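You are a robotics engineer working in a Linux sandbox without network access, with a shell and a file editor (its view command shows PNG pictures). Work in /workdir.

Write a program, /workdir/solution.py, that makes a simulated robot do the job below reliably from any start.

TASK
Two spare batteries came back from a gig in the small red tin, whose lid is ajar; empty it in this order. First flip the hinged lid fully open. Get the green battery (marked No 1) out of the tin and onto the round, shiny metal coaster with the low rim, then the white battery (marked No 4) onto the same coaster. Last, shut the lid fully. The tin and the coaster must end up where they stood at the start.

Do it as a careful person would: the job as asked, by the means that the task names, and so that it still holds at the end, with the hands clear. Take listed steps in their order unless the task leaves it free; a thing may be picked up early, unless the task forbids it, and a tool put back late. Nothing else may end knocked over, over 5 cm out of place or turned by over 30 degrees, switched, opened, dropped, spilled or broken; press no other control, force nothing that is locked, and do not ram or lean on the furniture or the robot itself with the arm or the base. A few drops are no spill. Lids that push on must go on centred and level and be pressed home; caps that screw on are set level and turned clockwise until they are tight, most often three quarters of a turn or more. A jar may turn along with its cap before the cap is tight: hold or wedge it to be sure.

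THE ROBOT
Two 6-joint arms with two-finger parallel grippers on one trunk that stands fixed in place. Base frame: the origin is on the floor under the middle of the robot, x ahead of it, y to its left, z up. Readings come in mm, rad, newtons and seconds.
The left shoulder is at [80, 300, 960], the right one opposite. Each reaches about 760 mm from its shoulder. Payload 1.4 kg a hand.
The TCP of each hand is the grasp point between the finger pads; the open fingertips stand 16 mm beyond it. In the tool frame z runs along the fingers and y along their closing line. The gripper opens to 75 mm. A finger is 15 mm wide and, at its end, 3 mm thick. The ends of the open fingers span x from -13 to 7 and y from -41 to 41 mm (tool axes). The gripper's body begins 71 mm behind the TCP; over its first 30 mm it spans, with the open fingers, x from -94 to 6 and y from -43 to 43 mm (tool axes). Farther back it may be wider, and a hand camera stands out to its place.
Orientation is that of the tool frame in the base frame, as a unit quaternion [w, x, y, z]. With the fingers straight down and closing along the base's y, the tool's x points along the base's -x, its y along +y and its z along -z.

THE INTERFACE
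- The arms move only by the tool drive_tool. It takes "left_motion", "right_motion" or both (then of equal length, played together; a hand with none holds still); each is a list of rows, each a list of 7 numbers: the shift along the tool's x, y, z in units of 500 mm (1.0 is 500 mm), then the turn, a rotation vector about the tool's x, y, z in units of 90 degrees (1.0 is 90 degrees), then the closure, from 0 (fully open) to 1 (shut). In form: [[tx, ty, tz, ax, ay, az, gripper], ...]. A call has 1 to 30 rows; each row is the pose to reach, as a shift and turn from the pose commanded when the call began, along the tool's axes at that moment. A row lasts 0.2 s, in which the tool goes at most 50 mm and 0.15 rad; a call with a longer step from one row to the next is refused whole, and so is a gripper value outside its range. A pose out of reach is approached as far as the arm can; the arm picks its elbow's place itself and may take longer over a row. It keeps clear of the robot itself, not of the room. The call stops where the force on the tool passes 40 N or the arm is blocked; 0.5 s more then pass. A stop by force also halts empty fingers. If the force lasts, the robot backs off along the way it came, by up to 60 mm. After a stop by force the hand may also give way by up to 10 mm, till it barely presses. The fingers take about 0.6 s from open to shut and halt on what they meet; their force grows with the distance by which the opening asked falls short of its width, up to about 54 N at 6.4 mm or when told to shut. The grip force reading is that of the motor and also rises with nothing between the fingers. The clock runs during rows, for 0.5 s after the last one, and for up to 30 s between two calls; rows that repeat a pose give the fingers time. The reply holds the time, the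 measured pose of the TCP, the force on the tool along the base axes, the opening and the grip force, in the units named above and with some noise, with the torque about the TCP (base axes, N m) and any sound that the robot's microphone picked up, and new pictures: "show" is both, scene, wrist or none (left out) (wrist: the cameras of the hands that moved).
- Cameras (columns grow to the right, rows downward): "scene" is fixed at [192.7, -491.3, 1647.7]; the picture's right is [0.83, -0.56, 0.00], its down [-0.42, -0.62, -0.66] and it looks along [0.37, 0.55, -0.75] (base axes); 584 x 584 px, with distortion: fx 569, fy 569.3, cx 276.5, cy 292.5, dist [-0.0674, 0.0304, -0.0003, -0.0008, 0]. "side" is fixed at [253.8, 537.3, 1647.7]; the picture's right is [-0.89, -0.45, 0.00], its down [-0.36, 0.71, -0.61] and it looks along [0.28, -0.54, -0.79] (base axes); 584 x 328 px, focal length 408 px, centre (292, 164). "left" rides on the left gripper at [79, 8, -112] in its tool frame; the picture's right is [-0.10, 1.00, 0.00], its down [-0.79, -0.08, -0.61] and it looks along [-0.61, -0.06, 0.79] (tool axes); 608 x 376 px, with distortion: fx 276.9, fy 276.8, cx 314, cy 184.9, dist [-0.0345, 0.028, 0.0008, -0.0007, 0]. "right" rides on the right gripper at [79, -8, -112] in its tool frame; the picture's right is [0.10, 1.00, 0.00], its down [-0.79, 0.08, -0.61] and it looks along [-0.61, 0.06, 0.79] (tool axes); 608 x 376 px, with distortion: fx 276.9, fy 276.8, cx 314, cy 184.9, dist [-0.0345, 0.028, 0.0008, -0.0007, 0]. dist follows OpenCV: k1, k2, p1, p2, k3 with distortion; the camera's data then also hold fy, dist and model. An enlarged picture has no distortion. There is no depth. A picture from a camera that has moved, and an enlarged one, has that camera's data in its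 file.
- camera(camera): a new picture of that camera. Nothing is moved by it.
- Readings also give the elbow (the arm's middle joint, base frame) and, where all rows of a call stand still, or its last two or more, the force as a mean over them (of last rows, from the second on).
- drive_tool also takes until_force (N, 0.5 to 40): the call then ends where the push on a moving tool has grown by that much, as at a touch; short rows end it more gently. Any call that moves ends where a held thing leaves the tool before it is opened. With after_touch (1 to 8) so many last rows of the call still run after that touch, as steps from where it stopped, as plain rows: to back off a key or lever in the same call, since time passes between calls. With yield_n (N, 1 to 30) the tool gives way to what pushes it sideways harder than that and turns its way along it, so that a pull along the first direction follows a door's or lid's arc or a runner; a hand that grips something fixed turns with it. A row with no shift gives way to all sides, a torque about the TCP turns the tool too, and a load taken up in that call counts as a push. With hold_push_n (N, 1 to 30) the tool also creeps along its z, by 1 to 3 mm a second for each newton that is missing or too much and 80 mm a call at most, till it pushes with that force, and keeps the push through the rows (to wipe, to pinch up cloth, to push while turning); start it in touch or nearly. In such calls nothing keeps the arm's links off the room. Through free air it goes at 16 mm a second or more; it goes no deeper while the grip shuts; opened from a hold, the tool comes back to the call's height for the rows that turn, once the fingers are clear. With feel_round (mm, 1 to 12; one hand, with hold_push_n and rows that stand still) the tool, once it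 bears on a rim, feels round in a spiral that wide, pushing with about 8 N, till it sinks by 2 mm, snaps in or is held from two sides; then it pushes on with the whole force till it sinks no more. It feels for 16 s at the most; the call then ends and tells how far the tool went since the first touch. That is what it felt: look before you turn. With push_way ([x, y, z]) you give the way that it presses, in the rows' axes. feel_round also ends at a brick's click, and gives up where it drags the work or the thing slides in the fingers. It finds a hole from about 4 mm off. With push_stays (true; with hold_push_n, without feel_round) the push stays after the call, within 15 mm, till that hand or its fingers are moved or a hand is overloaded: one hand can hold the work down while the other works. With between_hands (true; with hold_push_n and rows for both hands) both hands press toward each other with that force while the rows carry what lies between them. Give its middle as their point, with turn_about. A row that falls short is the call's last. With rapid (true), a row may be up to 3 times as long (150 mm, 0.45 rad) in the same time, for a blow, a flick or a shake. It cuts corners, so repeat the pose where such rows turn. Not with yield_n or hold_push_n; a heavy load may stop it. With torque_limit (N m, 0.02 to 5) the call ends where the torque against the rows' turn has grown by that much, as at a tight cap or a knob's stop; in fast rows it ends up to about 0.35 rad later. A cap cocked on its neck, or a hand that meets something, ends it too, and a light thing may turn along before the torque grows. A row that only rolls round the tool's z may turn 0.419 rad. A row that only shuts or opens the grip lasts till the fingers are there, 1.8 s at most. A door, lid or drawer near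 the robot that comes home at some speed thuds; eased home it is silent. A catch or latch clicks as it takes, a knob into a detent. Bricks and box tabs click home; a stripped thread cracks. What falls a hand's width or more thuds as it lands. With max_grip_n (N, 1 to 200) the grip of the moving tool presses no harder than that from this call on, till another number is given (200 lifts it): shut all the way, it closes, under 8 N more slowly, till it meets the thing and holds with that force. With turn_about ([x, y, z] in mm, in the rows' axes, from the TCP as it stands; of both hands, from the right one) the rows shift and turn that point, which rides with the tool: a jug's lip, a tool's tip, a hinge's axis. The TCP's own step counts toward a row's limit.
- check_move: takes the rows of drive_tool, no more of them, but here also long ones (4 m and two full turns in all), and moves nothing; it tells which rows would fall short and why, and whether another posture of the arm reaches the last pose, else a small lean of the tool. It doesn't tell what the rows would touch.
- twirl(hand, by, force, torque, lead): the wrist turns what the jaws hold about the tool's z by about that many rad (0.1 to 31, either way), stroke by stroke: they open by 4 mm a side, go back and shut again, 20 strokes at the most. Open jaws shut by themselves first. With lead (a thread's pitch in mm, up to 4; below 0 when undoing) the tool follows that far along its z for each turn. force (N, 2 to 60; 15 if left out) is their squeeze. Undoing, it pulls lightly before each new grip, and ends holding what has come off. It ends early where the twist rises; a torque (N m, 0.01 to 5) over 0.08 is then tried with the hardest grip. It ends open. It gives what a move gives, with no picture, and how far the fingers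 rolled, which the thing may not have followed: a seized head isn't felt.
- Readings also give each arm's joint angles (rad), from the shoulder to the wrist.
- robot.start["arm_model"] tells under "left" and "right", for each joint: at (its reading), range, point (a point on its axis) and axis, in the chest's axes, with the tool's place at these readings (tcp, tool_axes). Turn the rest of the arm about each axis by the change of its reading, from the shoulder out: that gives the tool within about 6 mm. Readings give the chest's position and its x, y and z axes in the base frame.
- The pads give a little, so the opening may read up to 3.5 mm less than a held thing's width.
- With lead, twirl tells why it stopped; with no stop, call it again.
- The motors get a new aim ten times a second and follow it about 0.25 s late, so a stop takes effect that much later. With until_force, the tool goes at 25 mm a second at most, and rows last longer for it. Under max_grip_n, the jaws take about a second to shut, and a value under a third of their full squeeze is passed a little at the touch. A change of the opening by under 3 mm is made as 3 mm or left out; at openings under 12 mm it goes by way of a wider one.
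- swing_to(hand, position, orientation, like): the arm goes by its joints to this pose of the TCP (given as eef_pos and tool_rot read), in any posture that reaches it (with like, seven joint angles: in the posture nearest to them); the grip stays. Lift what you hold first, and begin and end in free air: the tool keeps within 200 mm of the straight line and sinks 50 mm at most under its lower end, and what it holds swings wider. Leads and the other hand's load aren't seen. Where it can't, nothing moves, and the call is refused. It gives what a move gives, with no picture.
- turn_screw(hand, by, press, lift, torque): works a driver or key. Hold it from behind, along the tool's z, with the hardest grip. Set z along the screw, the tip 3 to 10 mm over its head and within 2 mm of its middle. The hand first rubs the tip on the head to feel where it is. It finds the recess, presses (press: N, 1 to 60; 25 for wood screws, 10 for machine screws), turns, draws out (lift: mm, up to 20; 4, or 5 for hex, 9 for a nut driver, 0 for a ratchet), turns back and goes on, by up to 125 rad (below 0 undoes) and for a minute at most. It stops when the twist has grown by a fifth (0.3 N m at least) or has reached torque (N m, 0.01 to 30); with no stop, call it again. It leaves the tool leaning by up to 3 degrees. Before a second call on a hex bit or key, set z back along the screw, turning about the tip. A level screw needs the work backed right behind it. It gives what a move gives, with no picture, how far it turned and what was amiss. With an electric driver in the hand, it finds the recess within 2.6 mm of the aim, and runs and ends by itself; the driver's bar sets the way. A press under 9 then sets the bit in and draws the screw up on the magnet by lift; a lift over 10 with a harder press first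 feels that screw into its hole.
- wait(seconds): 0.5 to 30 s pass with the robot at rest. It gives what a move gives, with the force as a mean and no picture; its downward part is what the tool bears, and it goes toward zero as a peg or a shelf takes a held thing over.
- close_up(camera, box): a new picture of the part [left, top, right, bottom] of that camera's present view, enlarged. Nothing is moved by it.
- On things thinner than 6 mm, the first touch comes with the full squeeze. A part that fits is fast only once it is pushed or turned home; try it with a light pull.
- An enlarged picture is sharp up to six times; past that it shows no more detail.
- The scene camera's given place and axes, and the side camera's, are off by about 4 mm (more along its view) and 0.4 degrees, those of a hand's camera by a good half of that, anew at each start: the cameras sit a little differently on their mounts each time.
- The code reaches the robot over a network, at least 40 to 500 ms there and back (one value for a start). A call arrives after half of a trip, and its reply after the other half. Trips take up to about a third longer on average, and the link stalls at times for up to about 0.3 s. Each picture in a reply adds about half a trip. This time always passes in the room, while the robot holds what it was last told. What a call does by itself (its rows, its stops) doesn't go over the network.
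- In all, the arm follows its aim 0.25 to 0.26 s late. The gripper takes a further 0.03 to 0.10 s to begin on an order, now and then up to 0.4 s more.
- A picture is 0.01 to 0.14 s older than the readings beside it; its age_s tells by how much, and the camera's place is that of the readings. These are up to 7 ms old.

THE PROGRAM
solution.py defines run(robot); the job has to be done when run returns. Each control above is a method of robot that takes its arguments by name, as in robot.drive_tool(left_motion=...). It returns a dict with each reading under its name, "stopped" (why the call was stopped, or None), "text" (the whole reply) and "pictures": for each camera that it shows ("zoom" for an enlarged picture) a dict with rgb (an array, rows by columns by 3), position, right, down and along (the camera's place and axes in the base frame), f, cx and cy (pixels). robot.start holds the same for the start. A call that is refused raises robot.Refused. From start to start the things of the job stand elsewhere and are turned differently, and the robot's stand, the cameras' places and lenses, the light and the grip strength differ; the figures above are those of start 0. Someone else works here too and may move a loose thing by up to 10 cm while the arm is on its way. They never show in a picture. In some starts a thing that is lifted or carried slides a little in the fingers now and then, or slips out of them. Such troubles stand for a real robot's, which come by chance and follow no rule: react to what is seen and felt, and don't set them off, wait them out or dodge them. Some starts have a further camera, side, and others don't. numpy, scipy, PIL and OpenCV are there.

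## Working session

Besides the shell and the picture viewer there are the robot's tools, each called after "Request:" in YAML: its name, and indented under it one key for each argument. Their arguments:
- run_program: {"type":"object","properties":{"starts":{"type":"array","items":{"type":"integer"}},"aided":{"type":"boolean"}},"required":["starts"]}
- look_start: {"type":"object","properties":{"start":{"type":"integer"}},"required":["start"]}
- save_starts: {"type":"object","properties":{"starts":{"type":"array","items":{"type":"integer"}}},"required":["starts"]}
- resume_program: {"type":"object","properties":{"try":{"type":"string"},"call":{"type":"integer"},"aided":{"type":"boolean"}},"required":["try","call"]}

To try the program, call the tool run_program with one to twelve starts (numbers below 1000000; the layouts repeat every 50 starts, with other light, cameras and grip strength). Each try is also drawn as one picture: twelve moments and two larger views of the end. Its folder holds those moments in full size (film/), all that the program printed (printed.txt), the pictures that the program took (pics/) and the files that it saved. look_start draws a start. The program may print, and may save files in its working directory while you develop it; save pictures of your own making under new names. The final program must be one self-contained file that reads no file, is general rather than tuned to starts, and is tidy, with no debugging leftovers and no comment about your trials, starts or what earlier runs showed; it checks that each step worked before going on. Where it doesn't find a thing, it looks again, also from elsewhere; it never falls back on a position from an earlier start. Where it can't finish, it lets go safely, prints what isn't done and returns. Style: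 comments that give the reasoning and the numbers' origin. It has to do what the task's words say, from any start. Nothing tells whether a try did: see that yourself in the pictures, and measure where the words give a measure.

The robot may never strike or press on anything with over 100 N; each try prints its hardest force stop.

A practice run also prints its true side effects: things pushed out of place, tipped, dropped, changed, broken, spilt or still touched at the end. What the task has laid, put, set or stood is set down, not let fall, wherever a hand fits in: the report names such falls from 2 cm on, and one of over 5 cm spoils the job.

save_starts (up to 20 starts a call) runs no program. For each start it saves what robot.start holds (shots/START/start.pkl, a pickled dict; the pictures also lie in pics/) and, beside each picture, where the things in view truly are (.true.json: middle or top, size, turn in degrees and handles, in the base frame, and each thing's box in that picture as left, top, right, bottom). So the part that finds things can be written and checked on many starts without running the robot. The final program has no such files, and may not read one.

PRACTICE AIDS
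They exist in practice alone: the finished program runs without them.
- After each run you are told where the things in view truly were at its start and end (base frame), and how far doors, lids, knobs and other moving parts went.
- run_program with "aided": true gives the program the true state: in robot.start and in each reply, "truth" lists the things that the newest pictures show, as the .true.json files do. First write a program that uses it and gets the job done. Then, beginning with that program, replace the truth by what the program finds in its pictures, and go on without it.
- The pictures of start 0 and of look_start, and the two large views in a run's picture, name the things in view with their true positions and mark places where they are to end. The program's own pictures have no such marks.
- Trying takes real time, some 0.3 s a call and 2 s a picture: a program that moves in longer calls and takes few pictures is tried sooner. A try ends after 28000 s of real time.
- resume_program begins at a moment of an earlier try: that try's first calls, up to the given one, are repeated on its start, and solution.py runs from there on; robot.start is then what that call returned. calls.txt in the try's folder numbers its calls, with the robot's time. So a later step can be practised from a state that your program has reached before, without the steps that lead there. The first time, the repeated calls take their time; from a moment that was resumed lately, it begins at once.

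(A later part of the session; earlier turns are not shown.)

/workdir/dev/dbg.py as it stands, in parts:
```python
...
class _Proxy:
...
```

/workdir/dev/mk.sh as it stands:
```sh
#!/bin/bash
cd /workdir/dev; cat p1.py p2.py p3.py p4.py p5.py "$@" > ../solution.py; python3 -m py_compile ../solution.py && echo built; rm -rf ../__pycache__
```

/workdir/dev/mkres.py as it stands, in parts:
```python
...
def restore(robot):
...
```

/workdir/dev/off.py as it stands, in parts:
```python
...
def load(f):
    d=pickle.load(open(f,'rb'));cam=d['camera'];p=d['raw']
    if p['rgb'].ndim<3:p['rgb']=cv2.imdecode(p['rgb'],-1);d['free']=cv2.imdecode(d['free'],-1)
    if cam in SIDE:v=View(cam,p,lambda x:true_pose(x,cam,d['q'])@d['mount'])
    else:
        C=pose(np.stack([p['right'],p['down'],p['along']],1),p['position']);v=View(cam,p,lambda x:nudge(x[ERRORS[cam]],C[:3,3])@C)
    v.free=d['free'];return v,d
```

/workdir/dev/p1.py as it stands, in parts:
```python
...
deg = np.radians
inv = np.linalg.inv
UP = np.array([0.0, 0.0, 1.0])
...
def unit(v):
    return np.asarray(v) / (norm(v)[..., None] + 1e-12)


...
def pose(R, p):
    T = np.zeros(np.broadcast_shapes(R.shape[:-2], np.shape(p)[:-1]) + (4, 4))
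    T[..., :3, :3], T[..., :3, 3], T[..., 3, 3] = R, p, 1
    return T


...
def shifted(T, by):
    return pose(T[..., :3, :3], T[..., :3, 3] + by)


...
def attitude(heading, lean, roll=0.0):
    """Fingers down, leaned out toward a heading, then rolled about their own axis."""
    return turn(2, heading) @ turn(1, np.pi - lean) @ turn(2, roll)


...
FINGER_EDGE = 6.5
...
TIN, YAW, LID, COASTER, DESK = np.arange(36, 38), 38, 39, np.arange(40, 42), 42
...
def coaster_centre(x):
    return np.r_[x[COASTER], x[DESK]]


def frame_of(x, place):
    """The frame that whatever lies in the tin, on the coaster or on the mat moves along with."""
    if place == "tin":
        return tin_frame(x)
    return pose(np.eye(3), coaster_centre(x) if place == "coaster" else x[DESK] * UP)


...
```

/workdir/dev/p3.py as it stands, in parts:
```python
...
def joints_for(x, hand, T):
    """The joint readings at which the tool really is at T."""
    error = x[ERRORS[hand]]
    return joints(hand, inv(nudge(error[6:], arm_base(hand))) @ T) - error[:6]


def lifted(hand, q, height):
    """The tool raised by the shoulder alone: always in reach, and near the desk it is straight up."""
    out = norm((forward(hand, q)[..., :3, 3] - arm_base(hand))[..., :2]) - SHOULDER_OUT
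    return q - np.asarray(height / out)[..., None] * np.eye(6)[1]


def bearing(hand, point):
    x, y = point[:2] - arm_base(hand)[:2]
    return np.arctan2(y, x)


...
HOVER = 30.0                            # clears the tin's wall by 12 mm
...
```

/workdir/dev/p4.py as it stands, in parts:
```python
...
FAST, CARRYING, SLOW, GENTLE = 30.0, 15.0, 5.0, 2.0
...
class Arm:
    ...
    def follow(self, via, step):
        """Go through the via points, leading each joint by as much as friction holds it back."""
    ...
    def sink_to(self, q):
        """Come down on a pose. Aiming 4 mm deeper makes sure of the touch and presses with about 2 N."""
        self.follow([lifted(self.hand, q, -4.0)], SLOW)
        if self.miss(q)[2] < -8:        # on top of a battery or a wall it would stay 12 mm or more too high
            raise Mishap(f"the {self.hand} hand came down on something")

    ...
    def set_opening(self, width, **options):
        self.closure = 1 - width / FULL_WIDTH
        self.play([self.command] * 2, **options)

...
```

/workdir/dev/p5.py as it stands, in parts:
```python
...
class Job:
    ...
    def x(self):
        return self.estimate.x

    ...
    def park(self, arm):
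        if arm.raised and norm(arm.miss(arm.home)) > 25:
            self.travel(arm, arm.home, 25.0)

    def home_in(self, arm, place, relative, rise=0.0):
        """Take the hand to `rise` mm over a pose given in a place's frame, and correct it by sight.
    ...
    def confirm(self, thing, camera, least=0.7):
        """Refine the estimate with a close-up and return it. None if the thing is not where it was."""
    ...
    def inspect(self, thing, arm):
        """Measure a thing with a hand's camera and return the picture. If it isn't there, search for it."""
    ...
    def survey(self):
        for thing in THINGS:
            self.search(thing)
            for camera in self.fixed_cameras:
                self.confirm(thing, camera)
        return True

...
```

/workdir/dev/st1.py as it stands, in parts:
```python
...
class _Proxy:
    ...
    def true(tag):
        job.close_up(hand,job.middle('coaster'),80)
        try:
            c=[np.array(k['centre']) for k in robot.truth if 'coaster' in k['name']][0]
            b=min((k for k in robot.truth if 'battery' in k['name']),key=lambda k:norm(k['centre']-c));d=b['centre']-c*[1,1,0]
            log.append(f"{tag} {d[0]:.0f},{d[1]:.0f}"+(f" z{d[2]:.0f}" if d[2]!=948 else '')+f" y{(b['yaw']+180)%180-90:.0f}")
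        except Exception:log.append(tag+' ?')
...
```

Request:
run_program:
  starts: [54,67]
  aided: true

```text
start 54: the program ran to its end; ended at 369 s after 165 calls; force stops 0; side effects: none; picture: runs/033_start54/film.png
truly, at the start (base frame, mm): pick tin lid middle [571.0, 51.0, 971.0], turned to 29.6 degrees (shut 0.0, open 115.0); rechargeable battery middle [558.0, 60.0, 942.0], turned -90.0 degrees; metal coaster middle [488.0, -80.0, 937.0], turned 70.0 degrees; rechargeable battery middle [583.0, 40.0, 942.0], turned -90.0 degrees; clear key middle [570.0, 319.0, 946.0], slid to -0.0 (shut 0.0, open 2.0); keypad full stop key middle [570.0, 338.0, 946.0], slid to -0.0 (shut 0.0, open 2.0); keypad zero key middle [570.0, 366.0, 946.0], slid to -0.0 (shut 0.0, open 2.0); right arrow key middle [570.0, 399.0, 946.0], slid to -0.0 (shut 0.0, open 2.0); keypad enter key middle [590.0, 319.0, 947.0], slid to -0.0 (shut 0.0, open 2.0); keypad three key middle [590.0, 338.0, 947.0], slid to -0.0 (shut 0.0, open 2.0); down arrow key middle [570.0, 418.0, 946.0], slid to -0.0 (shut 0.0, open 2.0); keypad two key middle [590.0, 356.0, 947.0], slid to -0.0 (shut 0.0, open 2.0); keypad one key middle [590.0, 375.0, 947.0], slid to -0.0 (shut 0.0, open 2.0); left arrow key middle [570.0, 436.0, 946.0], slid to -0.0 (shut 0.0, open 2.0); keypad equals key middle [611.0, 319.0, 948.0], slid to -0.0 (shut 0.0, open 2.0); keypad six key middle [611.0, 338.0, 948.0], slid to -0.0 (shut 0.0, open 2.0)
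truly, at the end (base frame, mm): pick tin lid middle [567.0, 47.0, 954.0], turned to -0.0 degrees (shut 0.0, open 115.0); rechargeable battery middle [497.0, -71.0, 948.0], turned -130.0 degrees; metal coaster middle [488.0, -79.0, 937.0], turned 70.0 degrees; rechargeable battery middle [476.0, -93.0, 948.0], turned -131.0 degrees; clear key middle [570.0, 319.0, 946.0], slid to -0.0 (shut 0.0, open 2.0); keypad full stop key middle [570.0, 338.0, 946.0], slid to -0.0 (shut 0.0, open 2.0); keypad zero key middle [570.0, 366.0, 946.0], slid to -0.0 (shut 0.0, open 2.0); right arrow key middle [570.0, 399.0, 946.0], slid to -0.0 (shut 0.0, open 2.0); keypad enter key middle [590.0, 319.0, 947.0], slid to -0.0 (shut 0.0, open 2.0); keypad three key middle [590.0, 338.0, 947.0], slid to -0.0 (shut 0.0, open 2.0); keypad two key middle [590.0, 356.0, 947.0], slid to -0.0 (shut 0.0, open 2.0); down arrow key middle [570.0, 418.0, 946.0], slid to -0.0 (shut 0.0, open 2.0); keypad one key middle [590.0, 375.0, 947.0], slid to -0.0 (shut 0.0, open 2.0); left arrow key middle [570.0, 436.0, 946.0], slid to -0.0 (shut 0.0, open 2.0); keypad equals key middle [611.0, 319.0, 948.0], slid to -0.0 (shut 0.0, open 2.0); keypad six key middle [611.0, 338.0, 948.0], slid to -0.0 (shut 0.0, open 2.0)
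truly, parts that move: pick tin lid turns from 0 (shut) to 115 (open) degrees: 29.6 at the start, -0 to 114.4 on the way, -0 at the end; clear key slides from 0 (shut) to 2 (open) mm: -0 at the start, -0 to -0 on the way, -0 at the end; keypad full stop key slides from 0 (shut) to 2 (open) mm: -0 at the start, -0 to -0 on the way, -0 at the end; keypad zero key slides from 0 (shut) to 2 (open) mm: -0 at the start, -0 to -0 on the way, -0 at the end; right arrow key slides from 0 (shut) to 2 (open) mm: -0 at the start, -0 to -0 on the way, -0 at the end; keypad enter key slides from 0 (shut) to 2 (open) mm: -0 at the start, -0 to -0 on the way, -0 at the end; keypad three key slides from 0 (shut) to 2 (open) mm: -0 at the start, -0 to -0 on the way, -0 at the end; down arrow key slides from 0 (shut) to 2 (open) mm: -0 at the start, -0 to -0 on the way, -0 at the end
98 s 0.3 tin [577.5  53.6] yaw -39.7 lid 114.3 co [497.4 -76.5] desk 931.9 0.0s
  [63] green 0.95 coaster [505.8 -68.  946.9] yaw -41 true [497. -71. 948.] 0.3s
  [64] white 0.99 coaster [484.6 -90.6 946.9] yaw -42 true [476. -93. 948.] 0.5s
Done: lay the white battery on the coaster
    left to [ 527.3   99.  1035.6] miss [-0.2 -0.2  1.3] w 74.9 t 316.1 F [5.8, -1.5, 2.0]
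  [65] fit tin left q 1.00 s 0.5 tin [577.5  53.4] yaw -39.6 lid 114.3 co [497.5 -76.4] desk 931.9 0.1s
    open 0.0 -> 0.0 t 322.9
    left to [ 578.9  158.6 1020.3] miss [0.  0.1 0.3] w 0.0 t 326.5 F [-3.0, -0.8, -1.0]
  [66] fit tin left q 0.95 s 1.5 tin [577.9  53.5] yaw -39.6 lid 114.4 co [497.6 -76.3] desk 931.8 0.1s
    left to [ 579.5  159.6 1020.5] miss [-0.2  0.3  1. ] w 0.0 t 328.5 F [-7.1, -0.8, -2.2]
    left to [593.6 118.5 995.6] miss [ 0.9 -1.   0.7] w 0.0 t 332.5 F [-2.3, 0.8, -0.2]
    left to [593.6 118.5 995.6] miss [ 0.9 -0.9  0.8] w 0.0 t 334.1 F [-1.9, 0.2, 1.4]
    left to [593.6 118.5 995.6] miss [ 1.2 -0.3  1.2] w 0.0 t 335.6 F [-5.6, 0.2, -1.0]
    left to [593.6 118.5 995.6] miss [0.  0.2 2.2] w 0.0 t 337.2 F [-7.8, 0.3, -2.6]
    left to [548.9  65.1 975.4] miss [ 0.5 -1.6  1.7] w 0.0 t 344.2 F [4.0, 1.2, -0.3]
TEXT heard: thud
    left to [547.4  63.3 959.2] miss [-0.  -0.7 -6. ] w 0.0 t 347.2 F [5.3, -0.1, -0.1]
    left to [533.4 105.1 993.9] miss [-0.4  0.6  2.5] w 0.0 t 351.8 F [5.1, -0.7, 1.0]
    left to [ 527.6   99.  1036.3] miss [-0.3 -0.3  0.6] w 74.9 t 356.2 F [-0.7, 0.3, -2.0]
  [67] fit tin left q 1.00 s 0.9 tin [576.5  51.8] yaw -39.0 lid -0.3 co [497.6 -76.3] desk 931.9 0.1s
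Done: shut the lid
    left to [ 452.8  -43.9 1030.8] miss [-1.   0.   1.9] w 74.9 t 359.8 F [-3.7, 2.5, -1.8]
  [68] fit coaster left q 0.99 s 0.4 tin [576.9  51.8] yaw -38.9 lid -0.2 co [497.5 -76.3] desk 931.9 0.1s
  [69] green 0.94 coaster [505.9 -67.9 946.9] yaw -40 true [497. -71. 948.] 0.3s
  [70] white 1.00 coaster [484.8 -90.5 946.9] yaw -41 true [476. -93. 948.] 0.6s
    left to [ 452.2  -44.  1030.6] miss [-1.1 -0.1  2. ] w 74.9 t 363.2 F [4.4, -2.3, 2.6]
  [71] fit coaster left q 0.98 s 0.4 tin [576.9  51.8] yaw -38.9 lid -0.2 co [497.5 -76.3] desk 931.9 0.1s
  [72] green 0.93 coaster [505.9 -67.8 946.9] yaw -40 true [497. -71. 948.] 0.3s
  [73] white 1.01 coaster [484.5 -90.4 946.9] yaw -42 true [476. -93. 948.] 0.5s
Done: see that both batteries still lie on the coaster
    left to [ 336.2  299.3 1060. ] miss [ 0.4 -0.2 -2.3] w 74.9 t 369.0 F [1.2, 0.2, 0.9]

start 67: the program ran to its end; ended at 371 s after 179 calls; force stops 0; side effects: none; picture: runs/033_start67/film.png
truly, at the start (base frame, mm): pick tin lid middle [521.0, 101.0, 971.0], turned to 29.6 degrees (shut 0.0, open 115.0); rechargeable battery middle [508.0, 110.0, 942.0], turned -90.0 degrees; metal coaster middle [522.0, -20.0, 937.0], turned 70.0 degrees; rechargeable battery middle [533.0, 90.0, 942.0], turned -90.0 degrees; desk up key middle [382.0, -546.0, 887.0], slid to -0.0 (shut 0.0, open 2.0); desk down key middle [382.0, -572.0, 887.0], slid to -0.0 (shut 0.0, open 2.0); clear key middle [520.0, 369.0, 946.0], slid to -0.0 (shut 0.0, open 2.0); keypad full stop key middle [520.0, 388.0, 946.0], slid to -0.0 (shut 0.0, open 2.0); keypad zero key middle [520.0, 416.0, 946.0], slid to -0.0 (shut 0.0, open 2.0); right arrow key middle [520.0, 449.0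, 946.0], slid to -0.0 (shut 0.0, open 2.0); down arrow key middle [520.0, 468.0, 946.0], slid to -0.0 (shut 0.0, open 2.0); keypad enter key middle [540.0, 369.0, 947.0], slid to -0.0 (shut 0.0, open 2.0); keypad three key middle [540.0, 388.0, 947.0], slid to -0.0 (shut 0.0, open 2.0); keypad two key middle [540.0, 406.0, 947.0], slid to -0.0 (shut 0.0, open 2.0); left arrow key middle [520.0, 486.0, 946.0], slid to -0.0 (shut 0.0, open 2.0); keypad one key middle [540.0, 425.0, 947.0], slid to -0.0 (shut 0.0, open 2.0)
truly, at the end (base frame, mm): pick tin lid middle [517.0, 98.0, 954.0], turned to -0.0 degrees (shut 0.0, open 115.0); rechargeable battery middle [599.0, 2.0, 948.0], turned 62.0 degrees; metal coaster middle [611.0, 10.0, 937.0], turned 72.0 degrees; rechargeable battery middle [610.0, 28.0, 948.0], turned -118.0 degrees; clear key middle [520.0, 369.0, 946.0], slid to -0.0 (shut 0.0, open 2.0); keypad full stop key middle [520.0, 388.0, 946.0], slid to -0.0 (shut 0.0, open 2.0); keypad zero key middle [520.0, 416.0, 946.0], slid to -0.0 (shut 0.0, open 2.0); right arrow key middle [520.0, 449.0, 946.0], slid to -0.0 (shut 0.0, open 2.0); keypad enter key middle [540.0, 369.0, 947.0], slid to -0.0 (shut 0.0, open 2.0); keypad three key middle [540.0, 388.0, 947.0], slid to -0.0 (shut 0.0, open 2.0); down arrow key middle [520.0, 468.0, 946.0], slid to -0.0 (shut 0.0, open 2.0); keypad two key middle [540.0, 406.0, 947.0], slid to -0.0 (shut 0.0, open 2.0); keypad one key middle [540.0, 425.0, 947.0], slid to -0.0 (shut 0.0, open 2.0); desk up key middle [382.0, -546.0, 887.0], slid to -0.0 (shut 0.0, open 2.0); left arrow key middle [520.0, 486.0, 946.0], slid to -0.0 (shut 0.0, open 2.0); up arrow key middle [540.0, 468.0, 947.0], slid to -0.0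 (shut 0.0, open 2.0)
truly, parts that move: pick tin lid turns from 0 (shut) to 115 (open) degrees: 29.6 at the start, -0 to 113.7 on the way, -0 at the end; desk up key slides from 0 (shut) to 2 (open) mm: -0 at the start, -0 to -0 on the way, -0 at the end; desk down key slides from 0 (shut) to 2 (open) mm: -0 at the start, -0 to -0 on the way, -0 at the end; clear key slides from 0 (shut) to 2 (open) mm: -0 at the start, -0 to -0 on the way, -0 at the end; keypad full stop key slides from 0 (shut) to 2 (open) mm: -0 at the start, -0 to -0 on the way, -0 at the end; keypad zero key slides from 0 (shut) to 2 (open) mm: -0 at the start, -0 to -0 on the way, -0 at the end; right arrow key slides from 0 (shut) to 2 (open) mm: -0 at the start, -0 to -0 on the way, -0 at the end; down arrow key slides from 0 (shut) to 2 (open) mm: -0 at the start, -0 to -0 on the way, -0 at the end
[603.3   1.9 947.9] yaw -31 true [599.   2. 948.] 0.3s
  [72] white 0.98 coaster [613.4  28.2 947.9] yaw -29 true [610.  28. 948.] 0.5s
Done: lay the white battery on the coaster
    left to [ 460.4  141.6 1097.3] miss [1.7 0.6 0.4] w 74.9 t 318.5 F [3.7, -2.4, 3.1]
  [73] fit tin left q 0.98 s 1.0 tin [525.1 102.4] yaw -39.7 lid 113.5 co [614.8   9.6] desk 932.9 0.1s
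    open 0.0 -> 0.0 t 325.2
    left to [ 538.3  199.4 1023.4] miss [-1.6 -1.5  0.5] w 0.0 t 333.0 F [-8.8, -3.5, -3.0]
  [74] fit tin left q 0.84 s 1.6 tin [524.3 102.3] yaw -39.8 lid 113.5 co [614.5   9.7] desk 933.0 0.1s
    left to [ 537.6  198.3 1021.3] miss [-0.2 -0.5  1.7] w 0.0 t 334.8 F [4.7, 1.2, 1.6]
  [75] fit tin left q 0.98 s 1.7 tin [524.3 102.3] yaw -39.8 lid 113.5 co [614.5   9.7] desk 933.0 0.1s
    left to [ 536.8  196.3 1021.9] miss [ 1.1 -0.4  2.4] w 0.0 t 336.7 F [-2.5, -0.7, -1.8]
    left to [ 536.8  196.3 1021.9] miss [ 0.2 -0.3  1.4] w 0.0 t 338.1 F [3.3, 1.1, 0.5]
  [76] fit tin left q 0.86 s 0.7 tin [524.3 102.4] yaw -39.8 lid 113.6 co [614.5   9.7] desk 933.0 0.1s
    left to [552.2 155.  998. ] miss [ 0.8 -0.4 -0.6] w 0.0 t 342.2 F [-2.1, 0.3, 0.7]
    left to [506.8 101.8 978.4] miss [ 1.  -0.2  0.6] w 0.0 t 347.7 F [4.8, 0.1, -0.4]
    left to [505.3 100.  962.3] miss [-0.9  0.1 -5. ] w 0.0 t 351.2 F [3.5, 0.9, 2.6]
    left to [491.1 141.1 994.9] miss [-0.8  0.2  1.9] w 0.0 t 355.1 F [1.0, -0.3, -2.3]
    left to [ 471.7  145.7 1040. ] miss [-0.2  0.3  0.3] w 74.9 t 359.2 F [4.4, 0.0, 0.6]
  [77] fit tin left q 1.00 s 0.4 tin [524.4 101.5] yaw -39.4 lid -0.1 co [614.5   9.7] desk 933.0 0.1s
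Done: shut the lid
    left to [ 562.6   28.6 1035.7] miss [-0.5  2.  -0.7] w 74.9 t 362.4 F [-7.6, 3.9, -4.2]
  [78] fit coaster left q 1.00 s 1.4 tin [523.5  99.9] yaw -39.7 lid -0.1 co [614.7  10. ] desk 933.0 0.0s
  [79] green 0.93 coaster [603.3   2.4 948. ] yaw -28 true [599.   2. 948.] 0.3s
  [80] white 0.95 coaster [613.9  29.  948. ] yaw -26 true [610.  28. 948.] 0.4s
    left to [ 564.8   31.6 1035.9] miss [ 1.4  0.3 -0.7] w 74.9 t 365.3 F [-6.6, 2.7, -2.8]
  [81] fit coaster left q 1.00 s 1.3 tin [523.5  99.9] yaw -39.7 lid -0.1 co [614.7  10. ] desk 933.0 0.0s
  [82] green 0.92 coaster [603.4   2.5 948. ] yaw -28 true [599.   2. 948.] 0.3s
  [83] white 0.93 coaster [613.5  28.6 948. ] yaw -27 true [610.  28. 948.] 0.5s
Done: see that both batteries still lie on the coaster
    left to [ 322.4  378.7 1060. ] miss [ 0.1  1.3 -1.8] w 74.9 t 371.2 F [1.1, 0.8, 1.3]
```

View /workdir/runs/033_start67/film.png

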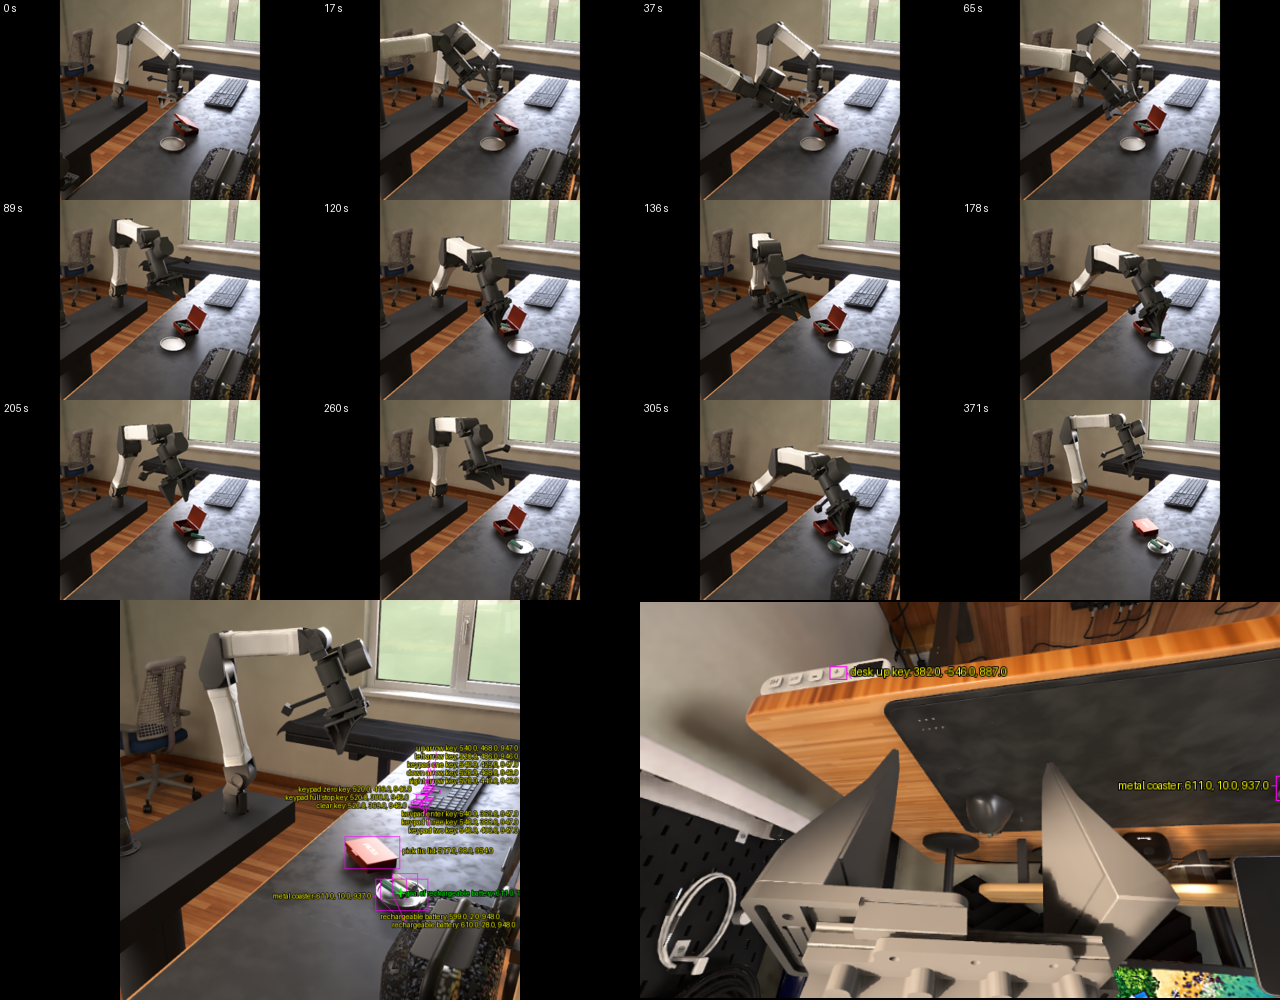

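```bash
cd /workdir/runs; grep -v "^    \(left\|right\) to\|^    open" 033_start67/printed.txt | cut -c1-140 | sed -n '8,75p'; ls 033_start67/film
```

```text
  [8] fit coaster scene q 1.00 s 0.6 tin [527.5 104.2] yaw -40.2 lid 29.7 co [529.2 -16.6] desk 931.1 0.0s
  [9] fit coaster side q 0.74 s 1.9 tin [525.2 102.3] yaw -40.0 lid 29.7 co [527.5 -18.9] desk 932.3 0.1s
Done: find the tin and the coaster
  [10] fit tin right q 1.00 s 2.5 tin [524.8 102.2] yaw -40.1 lid 29.8 co [527.1 -19. ] desk 932.7 0.1s
  [11] fit tin right q 0.99 s 1.8 tin [526.  102.3] yaw -40.0 lid 29.8 co [528.2 -18.9] desk 931.7 0.1s
  [12] fit tin right q 0.96 s 0.7 tin [526.  102.4] yaw -40.0 lid 29.8 co [528.3 -18.8] desk 931.8 0.1s
  [13] fit tin right q 0.97 s 1.2 tin [523.9 103.6] yaw -39.8 lid 109.4 co [528.5 -18.9] desk 931.7 0.1s
  [14] fit tin right q 0.97 s 0.7 tin [523.9 103.6] yaw -39.8 lid 112.9 co [528.5 -18.9] desk 931.7 0.1s
  [15] fit tin right q 0.96 s 0.2 tin [523.9 103.6] yaw -39.8 lid 113.5 co [528.5 -18.9] desk 931.7 0.1s
  [16] fit tin right q 0.83 s 2.0 tin [524.1 103. ] yaw -39.7 lid 113.2 co [528.6 -19.1] desk 932.2 0.1s
Done: open the lid
  [17] fit tin right q 0.94 s 1.0 tin [524.  102.9] yaw -39.7 lid 113.4 co [528.5 -19.1] desk 932.1 0.1s
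  [18] green 0.84 tin [511.  114.2 941.1] yaw -2 true [508. 111. 942.] 0.3s
  [19] white 0.84 tin [536.1  92.1 941.1] yaw -2 true [533.  89. 942.] 0.3s
PLAN left 35/0 -> left 35/0 4.0s
  [20] fit tin left q 0.99 s 1.4 tin [522.2 102.4] yaw -39.6 lid 113.3 co [527.1 -19.6] desk 932.6 0.1s
  [21] fit coaster left q 1.00 s 2.0 tin [524.2 101.5] yaw -39.7 lid 113.2 co [527.2 -19.2] desk 932.3 0.0s
  [22] fit tin left q 0.99 s 1.1 tin [524.2 101.7] yaw -39.6 lid 113.2 co [527.1 -19.2] desk 932.3 0.1s
  [23] green 0.89 tin [511.6 112.3 941.3] yaw -2 true [508. 111. 942.] 0.2s
  [24] white 0.88 tin [536.1  90.2 941.3] yaw -2 true [533.  89. 942.] 0.2s
PICK green cost 4.8 w 20.0 at [505.9 112.5 951.2]
  [25] fit tin left q 0.99 s 1.2 tin [523.5 101.7] yaw -39.5 lid 113.3 co [526.4 -19.1] desk 932.7 0.1s
LAY green cost 0.1 at [533.2  -9.2 947.7] yaw -34 twist 0 slope 0
DROP at [503.3 112.6 978.5]
  [26] fit coaster left q 0.11 s 1.7 tin [523.3 101. ] yaw -39.5 lid 113.4 co [526.3 -19.3] desk 932.5 0.1s
Trying again: the coaster is not where it was
  [27] fit tin left q 1.00 s 0.9 tin [523.2 100.7] yaw -39.6 lid 113.4 co [526.2 -19.1] desk 932.8 0.1s
  [28] green 0.75 tin [510.2 112.  941.8] yaw -4 true [507. 112. 942.] 0.3s
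  [29] white 0.87 tin [535.3  89.3 941.8] yaw -5 true [533.  89. 942.] 0.3s
PLAN left 35/0 -> left 35/0 4.5s
  [30] fit coaster left q 0.03 s 2.9 tin [522.3  97.9] yaw -39.9 lid 113.4 co [526.5 -19.4] desk 932.5 0.1s
  [31] fit coaster scene q 1.00 s 0.4 tin [523.2 100.5] yaw -39.7 lid 113.4 co [614.8  11.1] desk 932.7 0.1s
Trying again: the coaster was not seen where it was expected
  [32] fit tin left q 1.00 s 1.2 tin [523.3 100.5] yaw -39.6 lid 113.4 co [614.8  11.1] desk 932.7 0.1s
  [33] green 0.91 tin [510.4 111.8 941.7] yaw 0 true [507. 112. 942.] 0.3s
  [34] white 0.86 tin [535.4  89.2 941.7] yaw -5 true [533.  89. 942.] 0.4s
PLAN left 43/-8 -> left 43/-8 3.8s
  [35] fit coaster left q 1.00 s 0.3 tin [523.4 100.6] yaw -39.6 lid 113.4 co [614.7  11.1] desk 932.7 0.0s
  [36] fit tin left q 1.00 s 0.9 tin [523.2 100.2] yaw -39.7 lid 113.4 co [614.6  11.1] desk 932.7 0.1s
  [37] green 0.91 tin [510.2 111.7 941.7] yaw -5 true [507. 112. 942.] 0.2s
  [38] white 0.89 tin [535.2  88.7 941.7] yaw -5 true [533.  89. 942.] 0.3s
PICK green cost 6.2 w 20.0 at [511.5 113.1 950.8]
  [39] fit tin left q 1.00 s 1.4 tin [523.  100.3] yaw -39.7 lid 113.4 co [614.4  11.2] desk 932.9 0.1s
LAY green cost 1.3 at [598.2   6.1 947.9] yaw -28 twist 0 slope -0
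DROP at [577.5  37.6 988.7]
  [40] fit coaster left q 0.93 s 2.1 tin [523.2 101.1] yaw -39.6 lid 113.4 co [614.1  11.3] desk 932.9 0.0s
  [41] fit coaster left q 0.94 s 0.5 tin [523.1 101.2] yaw -39.6 lid 113.4 co [614.   11.4] desk 932.9 0.0s
Trying again: the green battery slipped out of the fingers
  [42] fit tin left q 0.90 s 1.3 tin [524.3 101.8] yaw -39.7 lid 113.4 co [614.1  11.3] desk 932.9 0.1s
  [43] white 0.95 tin [536.7  90.9 941.9] yaw -2 true [532.  89. 942.] 0.3s
  [44] fit coaster left q 1.00 s 0.8 tin [524.5 102.1] yaw -39.6 lid 113.4 co [614.1  11.3] desk 932.9 0.0s
  [45] green 0.55 mat [584.3  67.7 939.9] yaw -2 true [581.  66. 940.] 0.3s
  [46] fit tin left q 0.86 s 1.2 tin [524.8 102.4] yaw -39.5 lid 113.4 co [614.2  11.2] desk 932.8 0.1s
  [47] fit coaster left q 1.00 s 1.2 tin [524.7 102.3] yaw -39.6 lid 113.4 co [614.2  11.2] desk 932.8 0.1s
  [48] green 0.92 mat [583.8  67.3 939.8] yaw 0 true [581.  66. 940.] 0.3s
PLAN left 43/-15 -> left 43/-15 3.1s
  [49] fit coaster left q 1.00 s 0.5 tin [524.7 102.3] yaw -39.6 lid 113.4 co [614.2  11.3] desk 932.8 0.0s
  [50] fit tin left q 0.79 s 1.3 tin [524.6 102.1] yaw -39.6 lid 113.4 co [614.2  11.2] desk 932.7 0.1s
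  [51] fit coaster left q 1.00 s 1.0 tin [524.6 102. ] yaw -39.7 lid 113.4 co [614.2  11.2] desk 932.7 0.0s
  [52] green 0.93 mat [584.2  67.7 939.7] yaw 2 true [581.  66. 940.] 0.3s
PICK green cost 3.5 w 24.0 at [592.4  67.9 948.9]
LAY green cost 1.7 at [603.3   3.4 948.8] yaw -28 twist 0 slope -3
  [53] fit coaster left q 0.87 s 1.0 tin [524.7 102. ] yaw -39.7 lid 113.4 co [614.2  11.2] desk 932.8 0.1s
  [54] fit coaster left q 1.00 s 0.5 tin [524.7 102. ] yaw -39.7 lid 113.4 co [614.4  11.6] desk 932.8 0.0s
  [55] green 0.83 coaster [602.6   3.4 947.8] yaw -27 true [599.   2. 948.] 0.2s
Done: lay the green battery on the coaster
  [56] fit coaster left q 1.00 s 0.5 tin [524.7 102. ] yaw -39.7 lid 113.4 co [614.4  11.6] desk 932.8 0.1s
  [57] green 0.85 coaster [603.    3.6 947.8] yaw -31 true [599.   2. 948.] 0.3s
00_0s.png
01_17s.png
02_37s.png
03_65s.png
04_89s.png
05_120s.png
06_136s.png
07_178s.png
08_205s.png
09_260s.png
10_305s.png
11_371s.png
```

```bash
cd /workdir/dev; cat > e10.py <<'EOF'
def run(robot):
    robot=_Proxy(robot)
    job=Job(robot);job.survey();arm=job.arms['right']
    job.inspect('coaster',arm)
    c=coaster_centre(job.x);way=np.array([1.,0,0])
    R=attitude(0.0,deg(20))
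    T=pose(R,c-52*way+2*UP-R@[FINGER_EDGE,0,16])
    arm.set_opening(45.0)
    q=job.home_in(arm,'coaster',inv(frame_of(job.x,'coaster'))@T,HOVER)
    arm.sink_to(q)
    arm.follow([joints_for(job.x,'right',shifted(T,k*way)) for k in (30,60,95)],SLOW)
    arm.follow([joints_for(job.x,'right',shifted(T,85*way))],SLOW)
    arm.follow([lifted('right',arm.q,40.)],SLOW)
    job.park(arm)
EOF
./mk.sh dbg.py e10.py; python3 -c "
import cv2
a=cv2.imread('/workdir/runs/033_start67/film.png')[780:960,250:530]
b=cv2.imread('/workdir/start0/pics/000_scene.png')
cv2.imwrite('/tmp/a.png',cv2.resize(a,None,fx=4,fy=4,interpolation=cv2.INTER_CUBIC))"; python3 -c "
import json;d=json.load(open('/workdir/shots/17/pics/000_scene.true.json'));print(type(d), d.keys() if isinstance(d,dict) else '');print([t for t in (d['things'] if isinstance(d,dict) else d) if 'goal' in str(t)])"
```

```text
built
<class 'dict'> dict_keys(['time_s', 'things'])
[]
```

View /tmp/a.png

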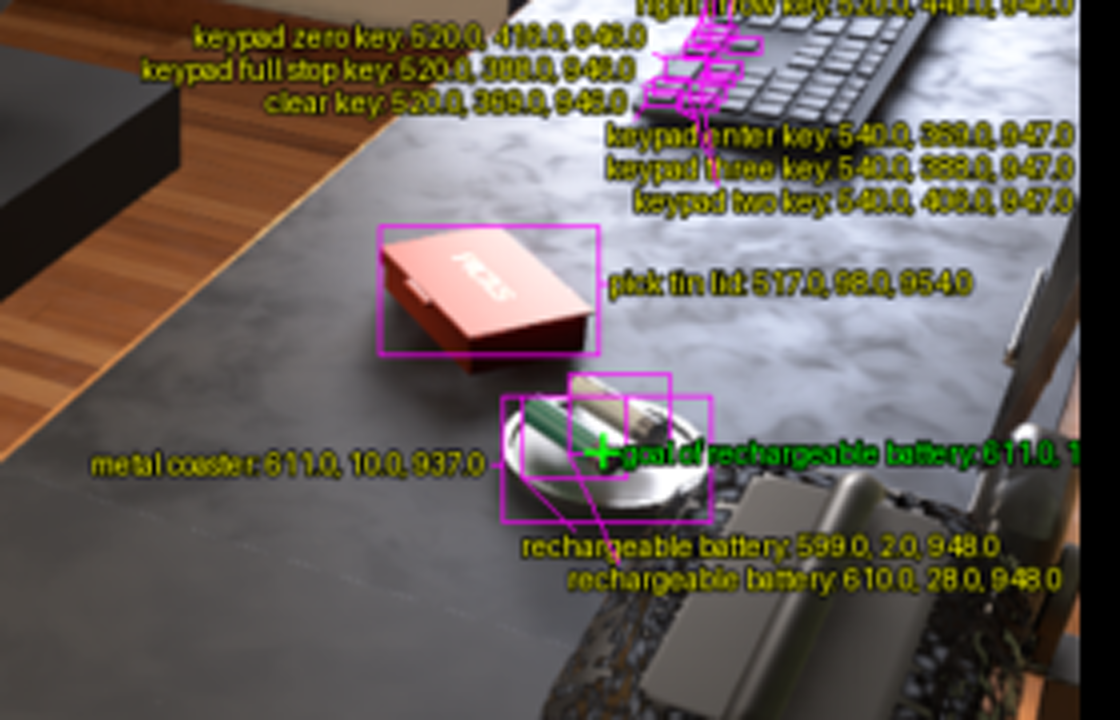

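Request:
run_program:
  starts: [54]
  aided: true

```text
start 54: the program ran to its end; ended at 47 s after 25 calls; force stops 0; side effects: coaster was pushed out of place; picture: runs/034_start54/film.png
truly, at the start (base frame, mm): pick tin lid middle [571.0, 51.0, 971.0], turned to 29.6 degrees (shut 0.0, open 115.0); rechargeable battery middle [558.0, 60.0, 942.0], turned -90.0 degrees; metal coaster middle [488.0, -80.0, 937.0], turned 70.0 degrees; rechargeable battery middle [583.0, 40.0, 942.0], turned -90.0 degrees; clear key middle [570.0, 319.0, 946.0], slid to -0.0 (shut 0.0, open 2.0); keypad full stop key middle [570.0, 338.0, 946.0], slid to -0.0 (shut 0.0, open 2.0); keypad zero key middle [570.0, 366.0, 946.0], slid to -0.0 (shut 0.0, open 2.0); right arrow key middle [570.0, 399.0, 946.0], slid to -0.0 (shut 0.0, open 2.0); keypad enter key middle [590.0, 319.0, 947.0], slid to -0.0 (shut 0.0, open 2.0); keypad three key middle [590.0, 338.0, 947.0], slid to -0.0 (shut 0.0, open 2.0); down arrow key middle [570.0, 418.0, 946.0], slid to -0.0 (shut 0.0, open 2.0); keypad two key middle [590.0, 356.0, 947.0], slid to -0.0 (shut 0.0, open 2.0); keypad one key middle [590.0, 375.0, 947.0], slid to -0.0 (shut 0.0, open 2.0); left arrow key middle [570.0, 436.0, 946.0], slid to -0.0 (shut 0.0, open 2.0); keypad equals key middle [611.0, 319.0, 948.0], slid to -0.0 (shut 0.0, open 2.0); keypad six key middle [611.0, 338.0, 948.0], slid to -0.0 (shut 0.0, open 2.0)
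truly, at the end (base frame, mm): pick tin lid middle [571.0, 51.0, 971.0], turned to 29.2 degrees (shut 0.0, open 115.0); rechargeable battery middle [558.0, 60.0, 942.0], turned -90.0 degrees; metal coaster middle [567.0, -82.0, 937.0], turned 70.0 degrees; rechargeable battery middle [583.0, 39.0, 942.0], turned -90.0 degrees; clear key middle [570.0, 319.0, 946.0], slid to -0.0 (shut 0.0, open 2.0); keypad full stop key middle [570.0, 338.0, 946.0], slid to -0.0 (shut 0.0, open 2.0); keypad zero key middle [570.0, 366.0, 946.0], slid to -0.0 (shut 0.0, open 2.0); right arrow key middle [570.0, 399.0, 946.0], slid to -0.0 (shut 0.0, open 2.0); keypad enter key middle [590.0, 319.0, 947.0], slid to -0.0 (shut 0.0, open 2.0); keypad three key middle [590.0, 338.0, 947.0], slid to -0.0 (shut 0.0, open 2.0); down arrow key middle [570.0, 418.0, 946.0], slid to -0.0 (shut 0.0, open 2.0); keypad two key middle [590.0, 356.0, 947.0], slid to -0.0 (shut 0.0, open 2.0); keypad one key middle [590.0, 375.0, 947.0], slid to -0.0 (shut 0.0, open 2.0); left arrow key middle [570.0, 436.0, 946.0], slid to -0.0 (shut 0.0, open 2.0); keypad equals key middle [611.0, 319.0, 948.0], slid to -0.0 (shut 0.0, open 2.0); keypad six key middle [611.0, 338.0, 948.0], slid to -0.0 (shut 0.0, open 2.0)
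truly, parts that move: pick tin lid turns from 0 (shut) to 115 (open) degrees: 29.6 at the start, 29.2 to 29.6 on the way, 29.2 at the end; clear key slides from 0 (shut) to 2 (open) mm: -0 at the start, -0 to -0 on the way, -0 at the end; keypad full stop key slides from 0 (shut) to 2 (open) mm: -0 at the start, -0 to -0 on the way, -0 at the end; keypad zero key slides from 0 (shut) to 2 (open) mm: -0 at the start, -0 to -0 on the way, -0 at the end; right arrow key slides from 0 (shut) to 2 (open) mm: -0 at the start, -0 to -0 on the way, -0 at the end; keypad enter key slides from 0 (shut) to 2 (open) mm: -0 at the start, -0 to -0 on the way, -0 at the end; keypad three key slides from 0 (shut) to 2 (open) mm: -0 at the start, -0 to -0 on the way, -0 at the end; down arrow key slides from 0 (shut) to 2 (open) mm: -0 at the start, -0 to -0 on the way, -0 at the end
  [1] fit tin scene q 0.92 s 4.0 tin [576.   56.9] yaw -40.1 lid 29.6 co [0. 0.] desk 930.2 0.3s
  [2] fit tin scene q 0.92 s 0.8 tin [576.8  57. ] yaw -40.1 lid 29.9 co [0. 0.] desk 930.4 0.1s
  [3] fit tin side q 1.00 s 0.8 tin [576.1  55.8] yaw -40.0 lid 29.8 co [0. 0.] desk 930.6 0.1s
  [4] fit coaster scene q 1.00 s 0.3 tin [576.1  55.7] yaw -40.0 lid 29.8 co [493.7 -75. ] desk 930.7 0.1s
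  [5] fit coaster scene q 1.00 s 0.3 tin [575.9  55.5] yaw -40.0 lid 29.8 co [493.5 -75.1] desk 930.7 0.0s
  [6] fit coaster side q 0.98 s 0.8 tin [574.7  54.7] yaw -40.0 lid 29.9 co [492.5 -75.8] desk 929.4 0.0s
    right to [ 332.7 -300.5 1060. ] miss [ 1.2 -1.  -0.6] w 74.9 t 8.7 F [-0.6, 1.4, -2.1]
    right to [ 487.5   17.  1072.5] miss [-0.1 -1.5  0.2] w 74.9 t 16.0 F [-1.6, -3.5, -1.3]
  [7] fit tin right q 0.98 s 1.9 tin [576.8  52.9] yaw -40.0 lid 29.8 co [494.4 -77.6] desk 930.1 0.1s
    right to [459.5 -84.9 994.4] miss [ 1.1 -0.4  0.6] w 74.9 t 19.3 F [3.8, 2.6, 1.1]
  [8] fit coaster right q 0.92 s 1.5 tin [577.1  52. ] yaw -40.0 lid 29.8 co [494.8 -78.6] desk 930.9 0.1s
    open 45.0 -> 45.1 t 21.2
    right to [438.2 -88.1 978.3] miss [-1.1 -1.3  1.3] w 45.1 t 28.1 F [-3.9, -1.4, -1.6]
  [9] fit coaster right q 1.00 s 0.9 tin [577.9  52.2] yaw -39.9 lid 29.7 co [495.7 -78.4] desk 931.3 0.0s
    right to [438.8 -87.5 944.9] miss [-0.8  0.9 -2.1] w 45.1 t 31.6 F [-3.0, -2.0, 0.2]
    right to [523.  -91.8 942.7] miss [-0.4 -3.  -8.3] w 45.1 t 37.0 F [4.5, 3.5, 4.7]
    right to [519.5 -88.9 946.2] miss [-2.9 -2.3 -4.4] w 45.1 t 38.7 F [-6.1, -2.4, 1.2]
    right to [521.6 -87.  990.6] miss [  2.7   2.8 -10.3] w 45.1 t 42.7 F [-5.5, -2.8, -2.8]
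    right to [ 332.7 -300.5 1060. ] miss [ 5.  -0.7  4.9] w 45.1 t 46.7 F [-0.3, 0.7, -3.1]
```

```bash
cd /workdir/dev; cat mkres.py; head -c 600 ../runs/033_start67/calls.txt; echo; awk 'NR>55 && NR<80' ../runs/033_start67/calls.txt | cut -c1-140; grep -n -A2 "^  \[3[01]\]" ../runs/033_start67/printed.txt | cut -c1-150
```

```text
# python3 mkres.py run vNN script.py : builds a solution that restores the job from a saved view
import pickle,sys,numpy as np
d=pickle.load(open(f'../runs/{sys.argv[1]}/{sys.argv[2]}.pkl','rb'))
src=''.join(open(f'p{k}.py').read() for k in range(1,6))
src+=f'''
np.set_printoptions(suppress=True,precision=1,linewidth=200)
class _Proxy:
    def __init__(s,r):s._r=r;s.start=dict(r.start);s.Refused=r.Refused;s.truth=[]
    def __getattr__(s,k):
        f=getattr(s._r,k)
        def g(**kw):
            r=f(**kw);s.last=r
            if r.get('truth'):s.truth=r['truth']['things'] if isinstance(r['truth'],dict) else r['truth']
            return r
        return g
def restore(robot):
    robot=_Proxy(robot);robot.start['pictures']={{}}
    for c in ('scene','left','right'):robot.start['pictures'][c]=robot.camera(camera=c)['pictures'][c]
    robot.start.update({{k:v for k,v in robot.wait(seconds=0.5).items() if k!='pictures'}})
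    job=Job(robot);job.estimate=Estimate(np.array({d['x'].tolist()}),np.array({d['P'].tolist()}))
    arm=job.active=job.arms[{d['camera']!r}];arm.mount=np.array({d['mount'].tolist()});arm.raised=arm.calibrated=True
    arm.home=joints(arm.hand,pose(attitude(0,deg(25)),[427,300*SIDE[arm.hand],1060]))
    job.lid_guesses=[job.x[LID]];arm.anchor()
    job.batteries={{k:Battery(np.array(c),np.array(a)) for k,(c,a) in { {k:(c.tolist(),a.tolist()) for k,(c,a) in d['batteries'].items()} }.items()}}
    return job,arm,robot
def grip_named(h,l,o):return GRIPS[30*(h=='right')+6*(15,25,35,43,50).index(l)+(-15,-8,0,9,15,21).index(o)]
'''
open('../solution.py','w').write(src+open(sys.argv[3]).read())
1 0.1 s camera
2 0.5 s close_up
3 1.0 s close_up
4 1.6 s close_up
5 2.1 s camera
6 2.4 s close_up
7 2.8 s close_up
8 3.1 s close_up
9 3.4 s camera
10 3.9 s close_up
11 4.2 s close_up
12 4.5 s close_up
13 7.5 s drive_tool
14 10.0 s drive_tool
15 10.9 s swing_to
16 11.1 s camera
17 17.4 s drive_tool
18 18.9 s drive_tool
19 19.0 s close_up
20 25.0 s drive_tool
21 30.7 s drive_tool
22 33.6 s drive_tool
23 33.8 s close_up
24 35.6 s drive_tool
25 37.1 s drive_tool
26 37.3 s close_up
27 41.4 s drive_tool
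28 42.8 s drive_tool
29 44.3 s drive_tool
30 45.8 s drive_tool
31 51.1 s drive_tool
32 53.2 s dri
56 104.5 s drive_tool
57 104.7 s close_up
58 108.0 s drive_tool
59 109.3 s drive_tool
60 112.5 s drive_tool
61 114.2 s drive_tool
62 116.3 s drive_tool
63 119.8 s drive_tool
64 119.9 s close_up
65 123.1 s drive_tool
66 128.0 s drive_tool
67 128.1 s close_up
68 135.9 s drive_tool
69 136.0 s close_up
70 136.4 s camera
71 136.9 s close_up
72 139.6 s drive_tool
73 139.8 s close_up
74 147.1 s drive_tool
75 147.2 s close_up
76 150.1 s drive_tool
77 150.2 s close_up
78 153.7 s drive_tool
79 158.8 s drive_tool
69:  [30] fit coaster left q 0.03 s 2.9 tin [522.3  97.9] yaw -39.9 lid 113.4 co [526.5 -19.4] desk 932.5 0.1s
70:  [31] fit coaster scene q 1.00 s 0.4 tin [523.2 100.5] yaw -39.7 lid 113.4 co [614.8  11.1] desk 932.7 0.1s
71-Trying again: the coaster was not seen where it was expected
72-    left to [ 468.    98.  1054.9] miss [ 0.2  0.5 -0.3] w 74.9 t 139.6 F [3.7, -1.7, 1.1]
```

```bash
cd /workdir/dev; cat > e11.py <<'EOF'
def run(robot):
    job,arm,robot=restore(robot)
    def tell(tag):
        job.confirm('coaster',arm.hand,0.4);robot.camera(camera='scene')
        print(tag,job.x[COASTER],[t['centre'] for t in robot.truth if 'coaster' in t['name']],robot.last.get('left_force'))
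    job.inspect('coaster',arm)
    c=coaster_centre(job.x);back=np.array([526.5,-19.4,c[2]])-c
    R=attitude(bearing(arm.hand,c),deg(30))
    T=pose(R,c+25*unit(back)+8*UP-R@[FINGER_EDGE,0,16])
    arm.set_opening(0.0,max_grip_n=10)
    q=job.home_in(arm,'coaster',inv(frame_of(job.x,'coaster'))@T,HOVER)
    arm.sink_to(q)
    tell('down')
    arm.follow([joints_for(job.x,arm.hand,shifted(T,k*back-5*UP)) for k in (.25,.5,.75,1)],SLOW)
    tell('dragged')
    arm.follow([lifted(arm.hand,arm.q,40.)],SLOW)
    tell('up')
    job.park(arm)
EOF
python3 mkres.py 033_start67 v32 e11.py
```

```text
(no output)
```

Request:
resume_program:
  try: "033_start67"
  call: 73
  aided: true

```text
start 67: the program ran to its end; ended at 176 s after 22 calls; force stops 0; side effects: none; picture: runs/035_start67/film.png
truly, at the start (base frame, mm): pick tin lid middle [521.0, 101.0, 971.0], turned to 29.6 degrees (shut 0.0, open 115.0); rechargeable battery middle [508.0, 110.0, 942.0], turned -90.0 degrees; metal coaster middle [522.0, -20.0, 937.0], turned 70.0 degrees; rechargeable battery middle [533.0, 90.0, 942.0], turned -90.0 degrees; desk up key middle [382.0, -546.0, 887.0], slid to -0.0 (shut 0.0, open 2.0); desk down key middle [382.0, -572.0, 887.0], slid to -0.0 (shut 0.0, open 2.0); clear key middle [520.0, 369.0, 946.0], slid to -0.0 (shut 0.0, open 2.0); keypad full stop key middle [520.0, 388.0, 946.0], slid to -0.0 (shut 0.0, open 2.0); keypad zero key middle [520.0, 416.0, 946.0], slid to -0.0 (shut 0.0, open 2.0); right arrow key middle [520.0, 449.0, 946.0], slid to -0.0 (shut 0.0, open 2.0); down arrow key middle [520.0, 468.0, 946.0], slid to -0.0 (shut 0.0, open 2.0); keypad enter key middle [540.0, 369.0, 947.0], slid to -0.0 (shut 0.0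, open 2.0); keypad three key middle [540.0, 388.0, 947.0], slid to -0.0 (shut 0.0, open 2.0); keypad two key middle [540.0, 406.0, 947.0], slid to -0.0 (shut 0.0, open 2.0); left arrow key middle [520.0, 486.0, 946.0], slid to -0.0 (shut 0.0, open 2.0); keypad one key middle [540.0, 425.0, 947.0], slid to -0.0 (shut 0.0, open 2.0)
truly, at the end (base frame, mm): pick tin lid middle [550.0, 135.0, 987.0], turned to 113.4 degrees (shut 0.0, open 115.0); rechargeable battery middle [507.0, 112.0, 942.0], turned -92.0 degrees; metal coaster middle [611.0, 10.0, 937.0], turned 72.0 degrees; rechargeable battery middle [533.0, 89.0, 942.0], turned -90.0 degrees; clear key middle [520.0, 369.0, 946.0], slid to -0.0 (shut 0.0, open 2.0); keypad full stop key middle [520.0, 388.0, 946.0], slid to -0.0 (shut 0.0, open 2.0); keypad enter key middle [540.0, 369.0, 947.0], slid to -0.0 (shut 0.0, open 2.0); keypad three key middle [540.0, 388.0, 947.0], slid to -0.0 (shut 0.0, open 2.0); keypad zero key middle [520.0, 416.0, 946.0], slid to -0.0 (shut 0.0, open 2.0); keypad equals key middle [561.0, 369.0, 948.0], slid to -0.0 (shut 0.0, open 2.0); keypad two key middle [540.0, 406.0, 947.0], slid to -0.0 (shut 0.0, open 2.0); keypad six key middle [561.0, 388.0, 948.0], slid to -0.0 (shut 0.0, open 2.0); keypad plus key middle [582.0, 369.0, 950.0], slid to -0.0 (shut 0.0, open 2.0); keypad one key middle [540.0, 425.0, 947.0], slid to -0.0 (shut 0.0, open 2.0); keypad five key middle [561.0, 406.0, 948.0], slid to -0.0 (shut 0.0, open 2.0); right arrow key middle [520.0, 449.0, 946.0], slid to -0.0 (shut 0.0, open 2.0)
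truly, parts that move: pick tin lid turns from 0 (shut) to 115 (open) degrees: 29.6 at the start, 29.6 to 113.4 on the way, 113.4 at the end; desk up key slides from 0 (shut) to 2 (open) mm: -0 at the start, -0 to -0 on the way, -0 at the end; desk down key slides from 0 (shut) to 2 (open) mm: -0 at the start, -0 to -0 on the way, -0 at the end; clear key slides from 0 (shut) to 2 (open) mm: -0 at the start, -0 to -0 on the way, -0 at the end; keypad full stop key slides from 0 (shut) to 2 (open) mm: -0 at the start, -0 to -0 on the way, -0 at the end; keypad zero key slides from 0 (shut) to 2 (open) mm: -0 at the start, -0 to -0 on the way, -0 at the end; right arrow key slides from 0 (shut) to 2 (open) mm: -0 at the start, -0 to -0 on the way, -0 at the end; down arrow key slides from 0 (shut) to 2 (open) mm: -0 at the start, -0 to -0 on the way, -0 at the end
down [614.1  11.4] [[611.0, 10.0, 937.0]] None
dragged [613.9  11.4] [[611.0, 10.0, 937.0]] None
up [613.9  11.4] [[611.0, 10.0, 937.0]] None
```

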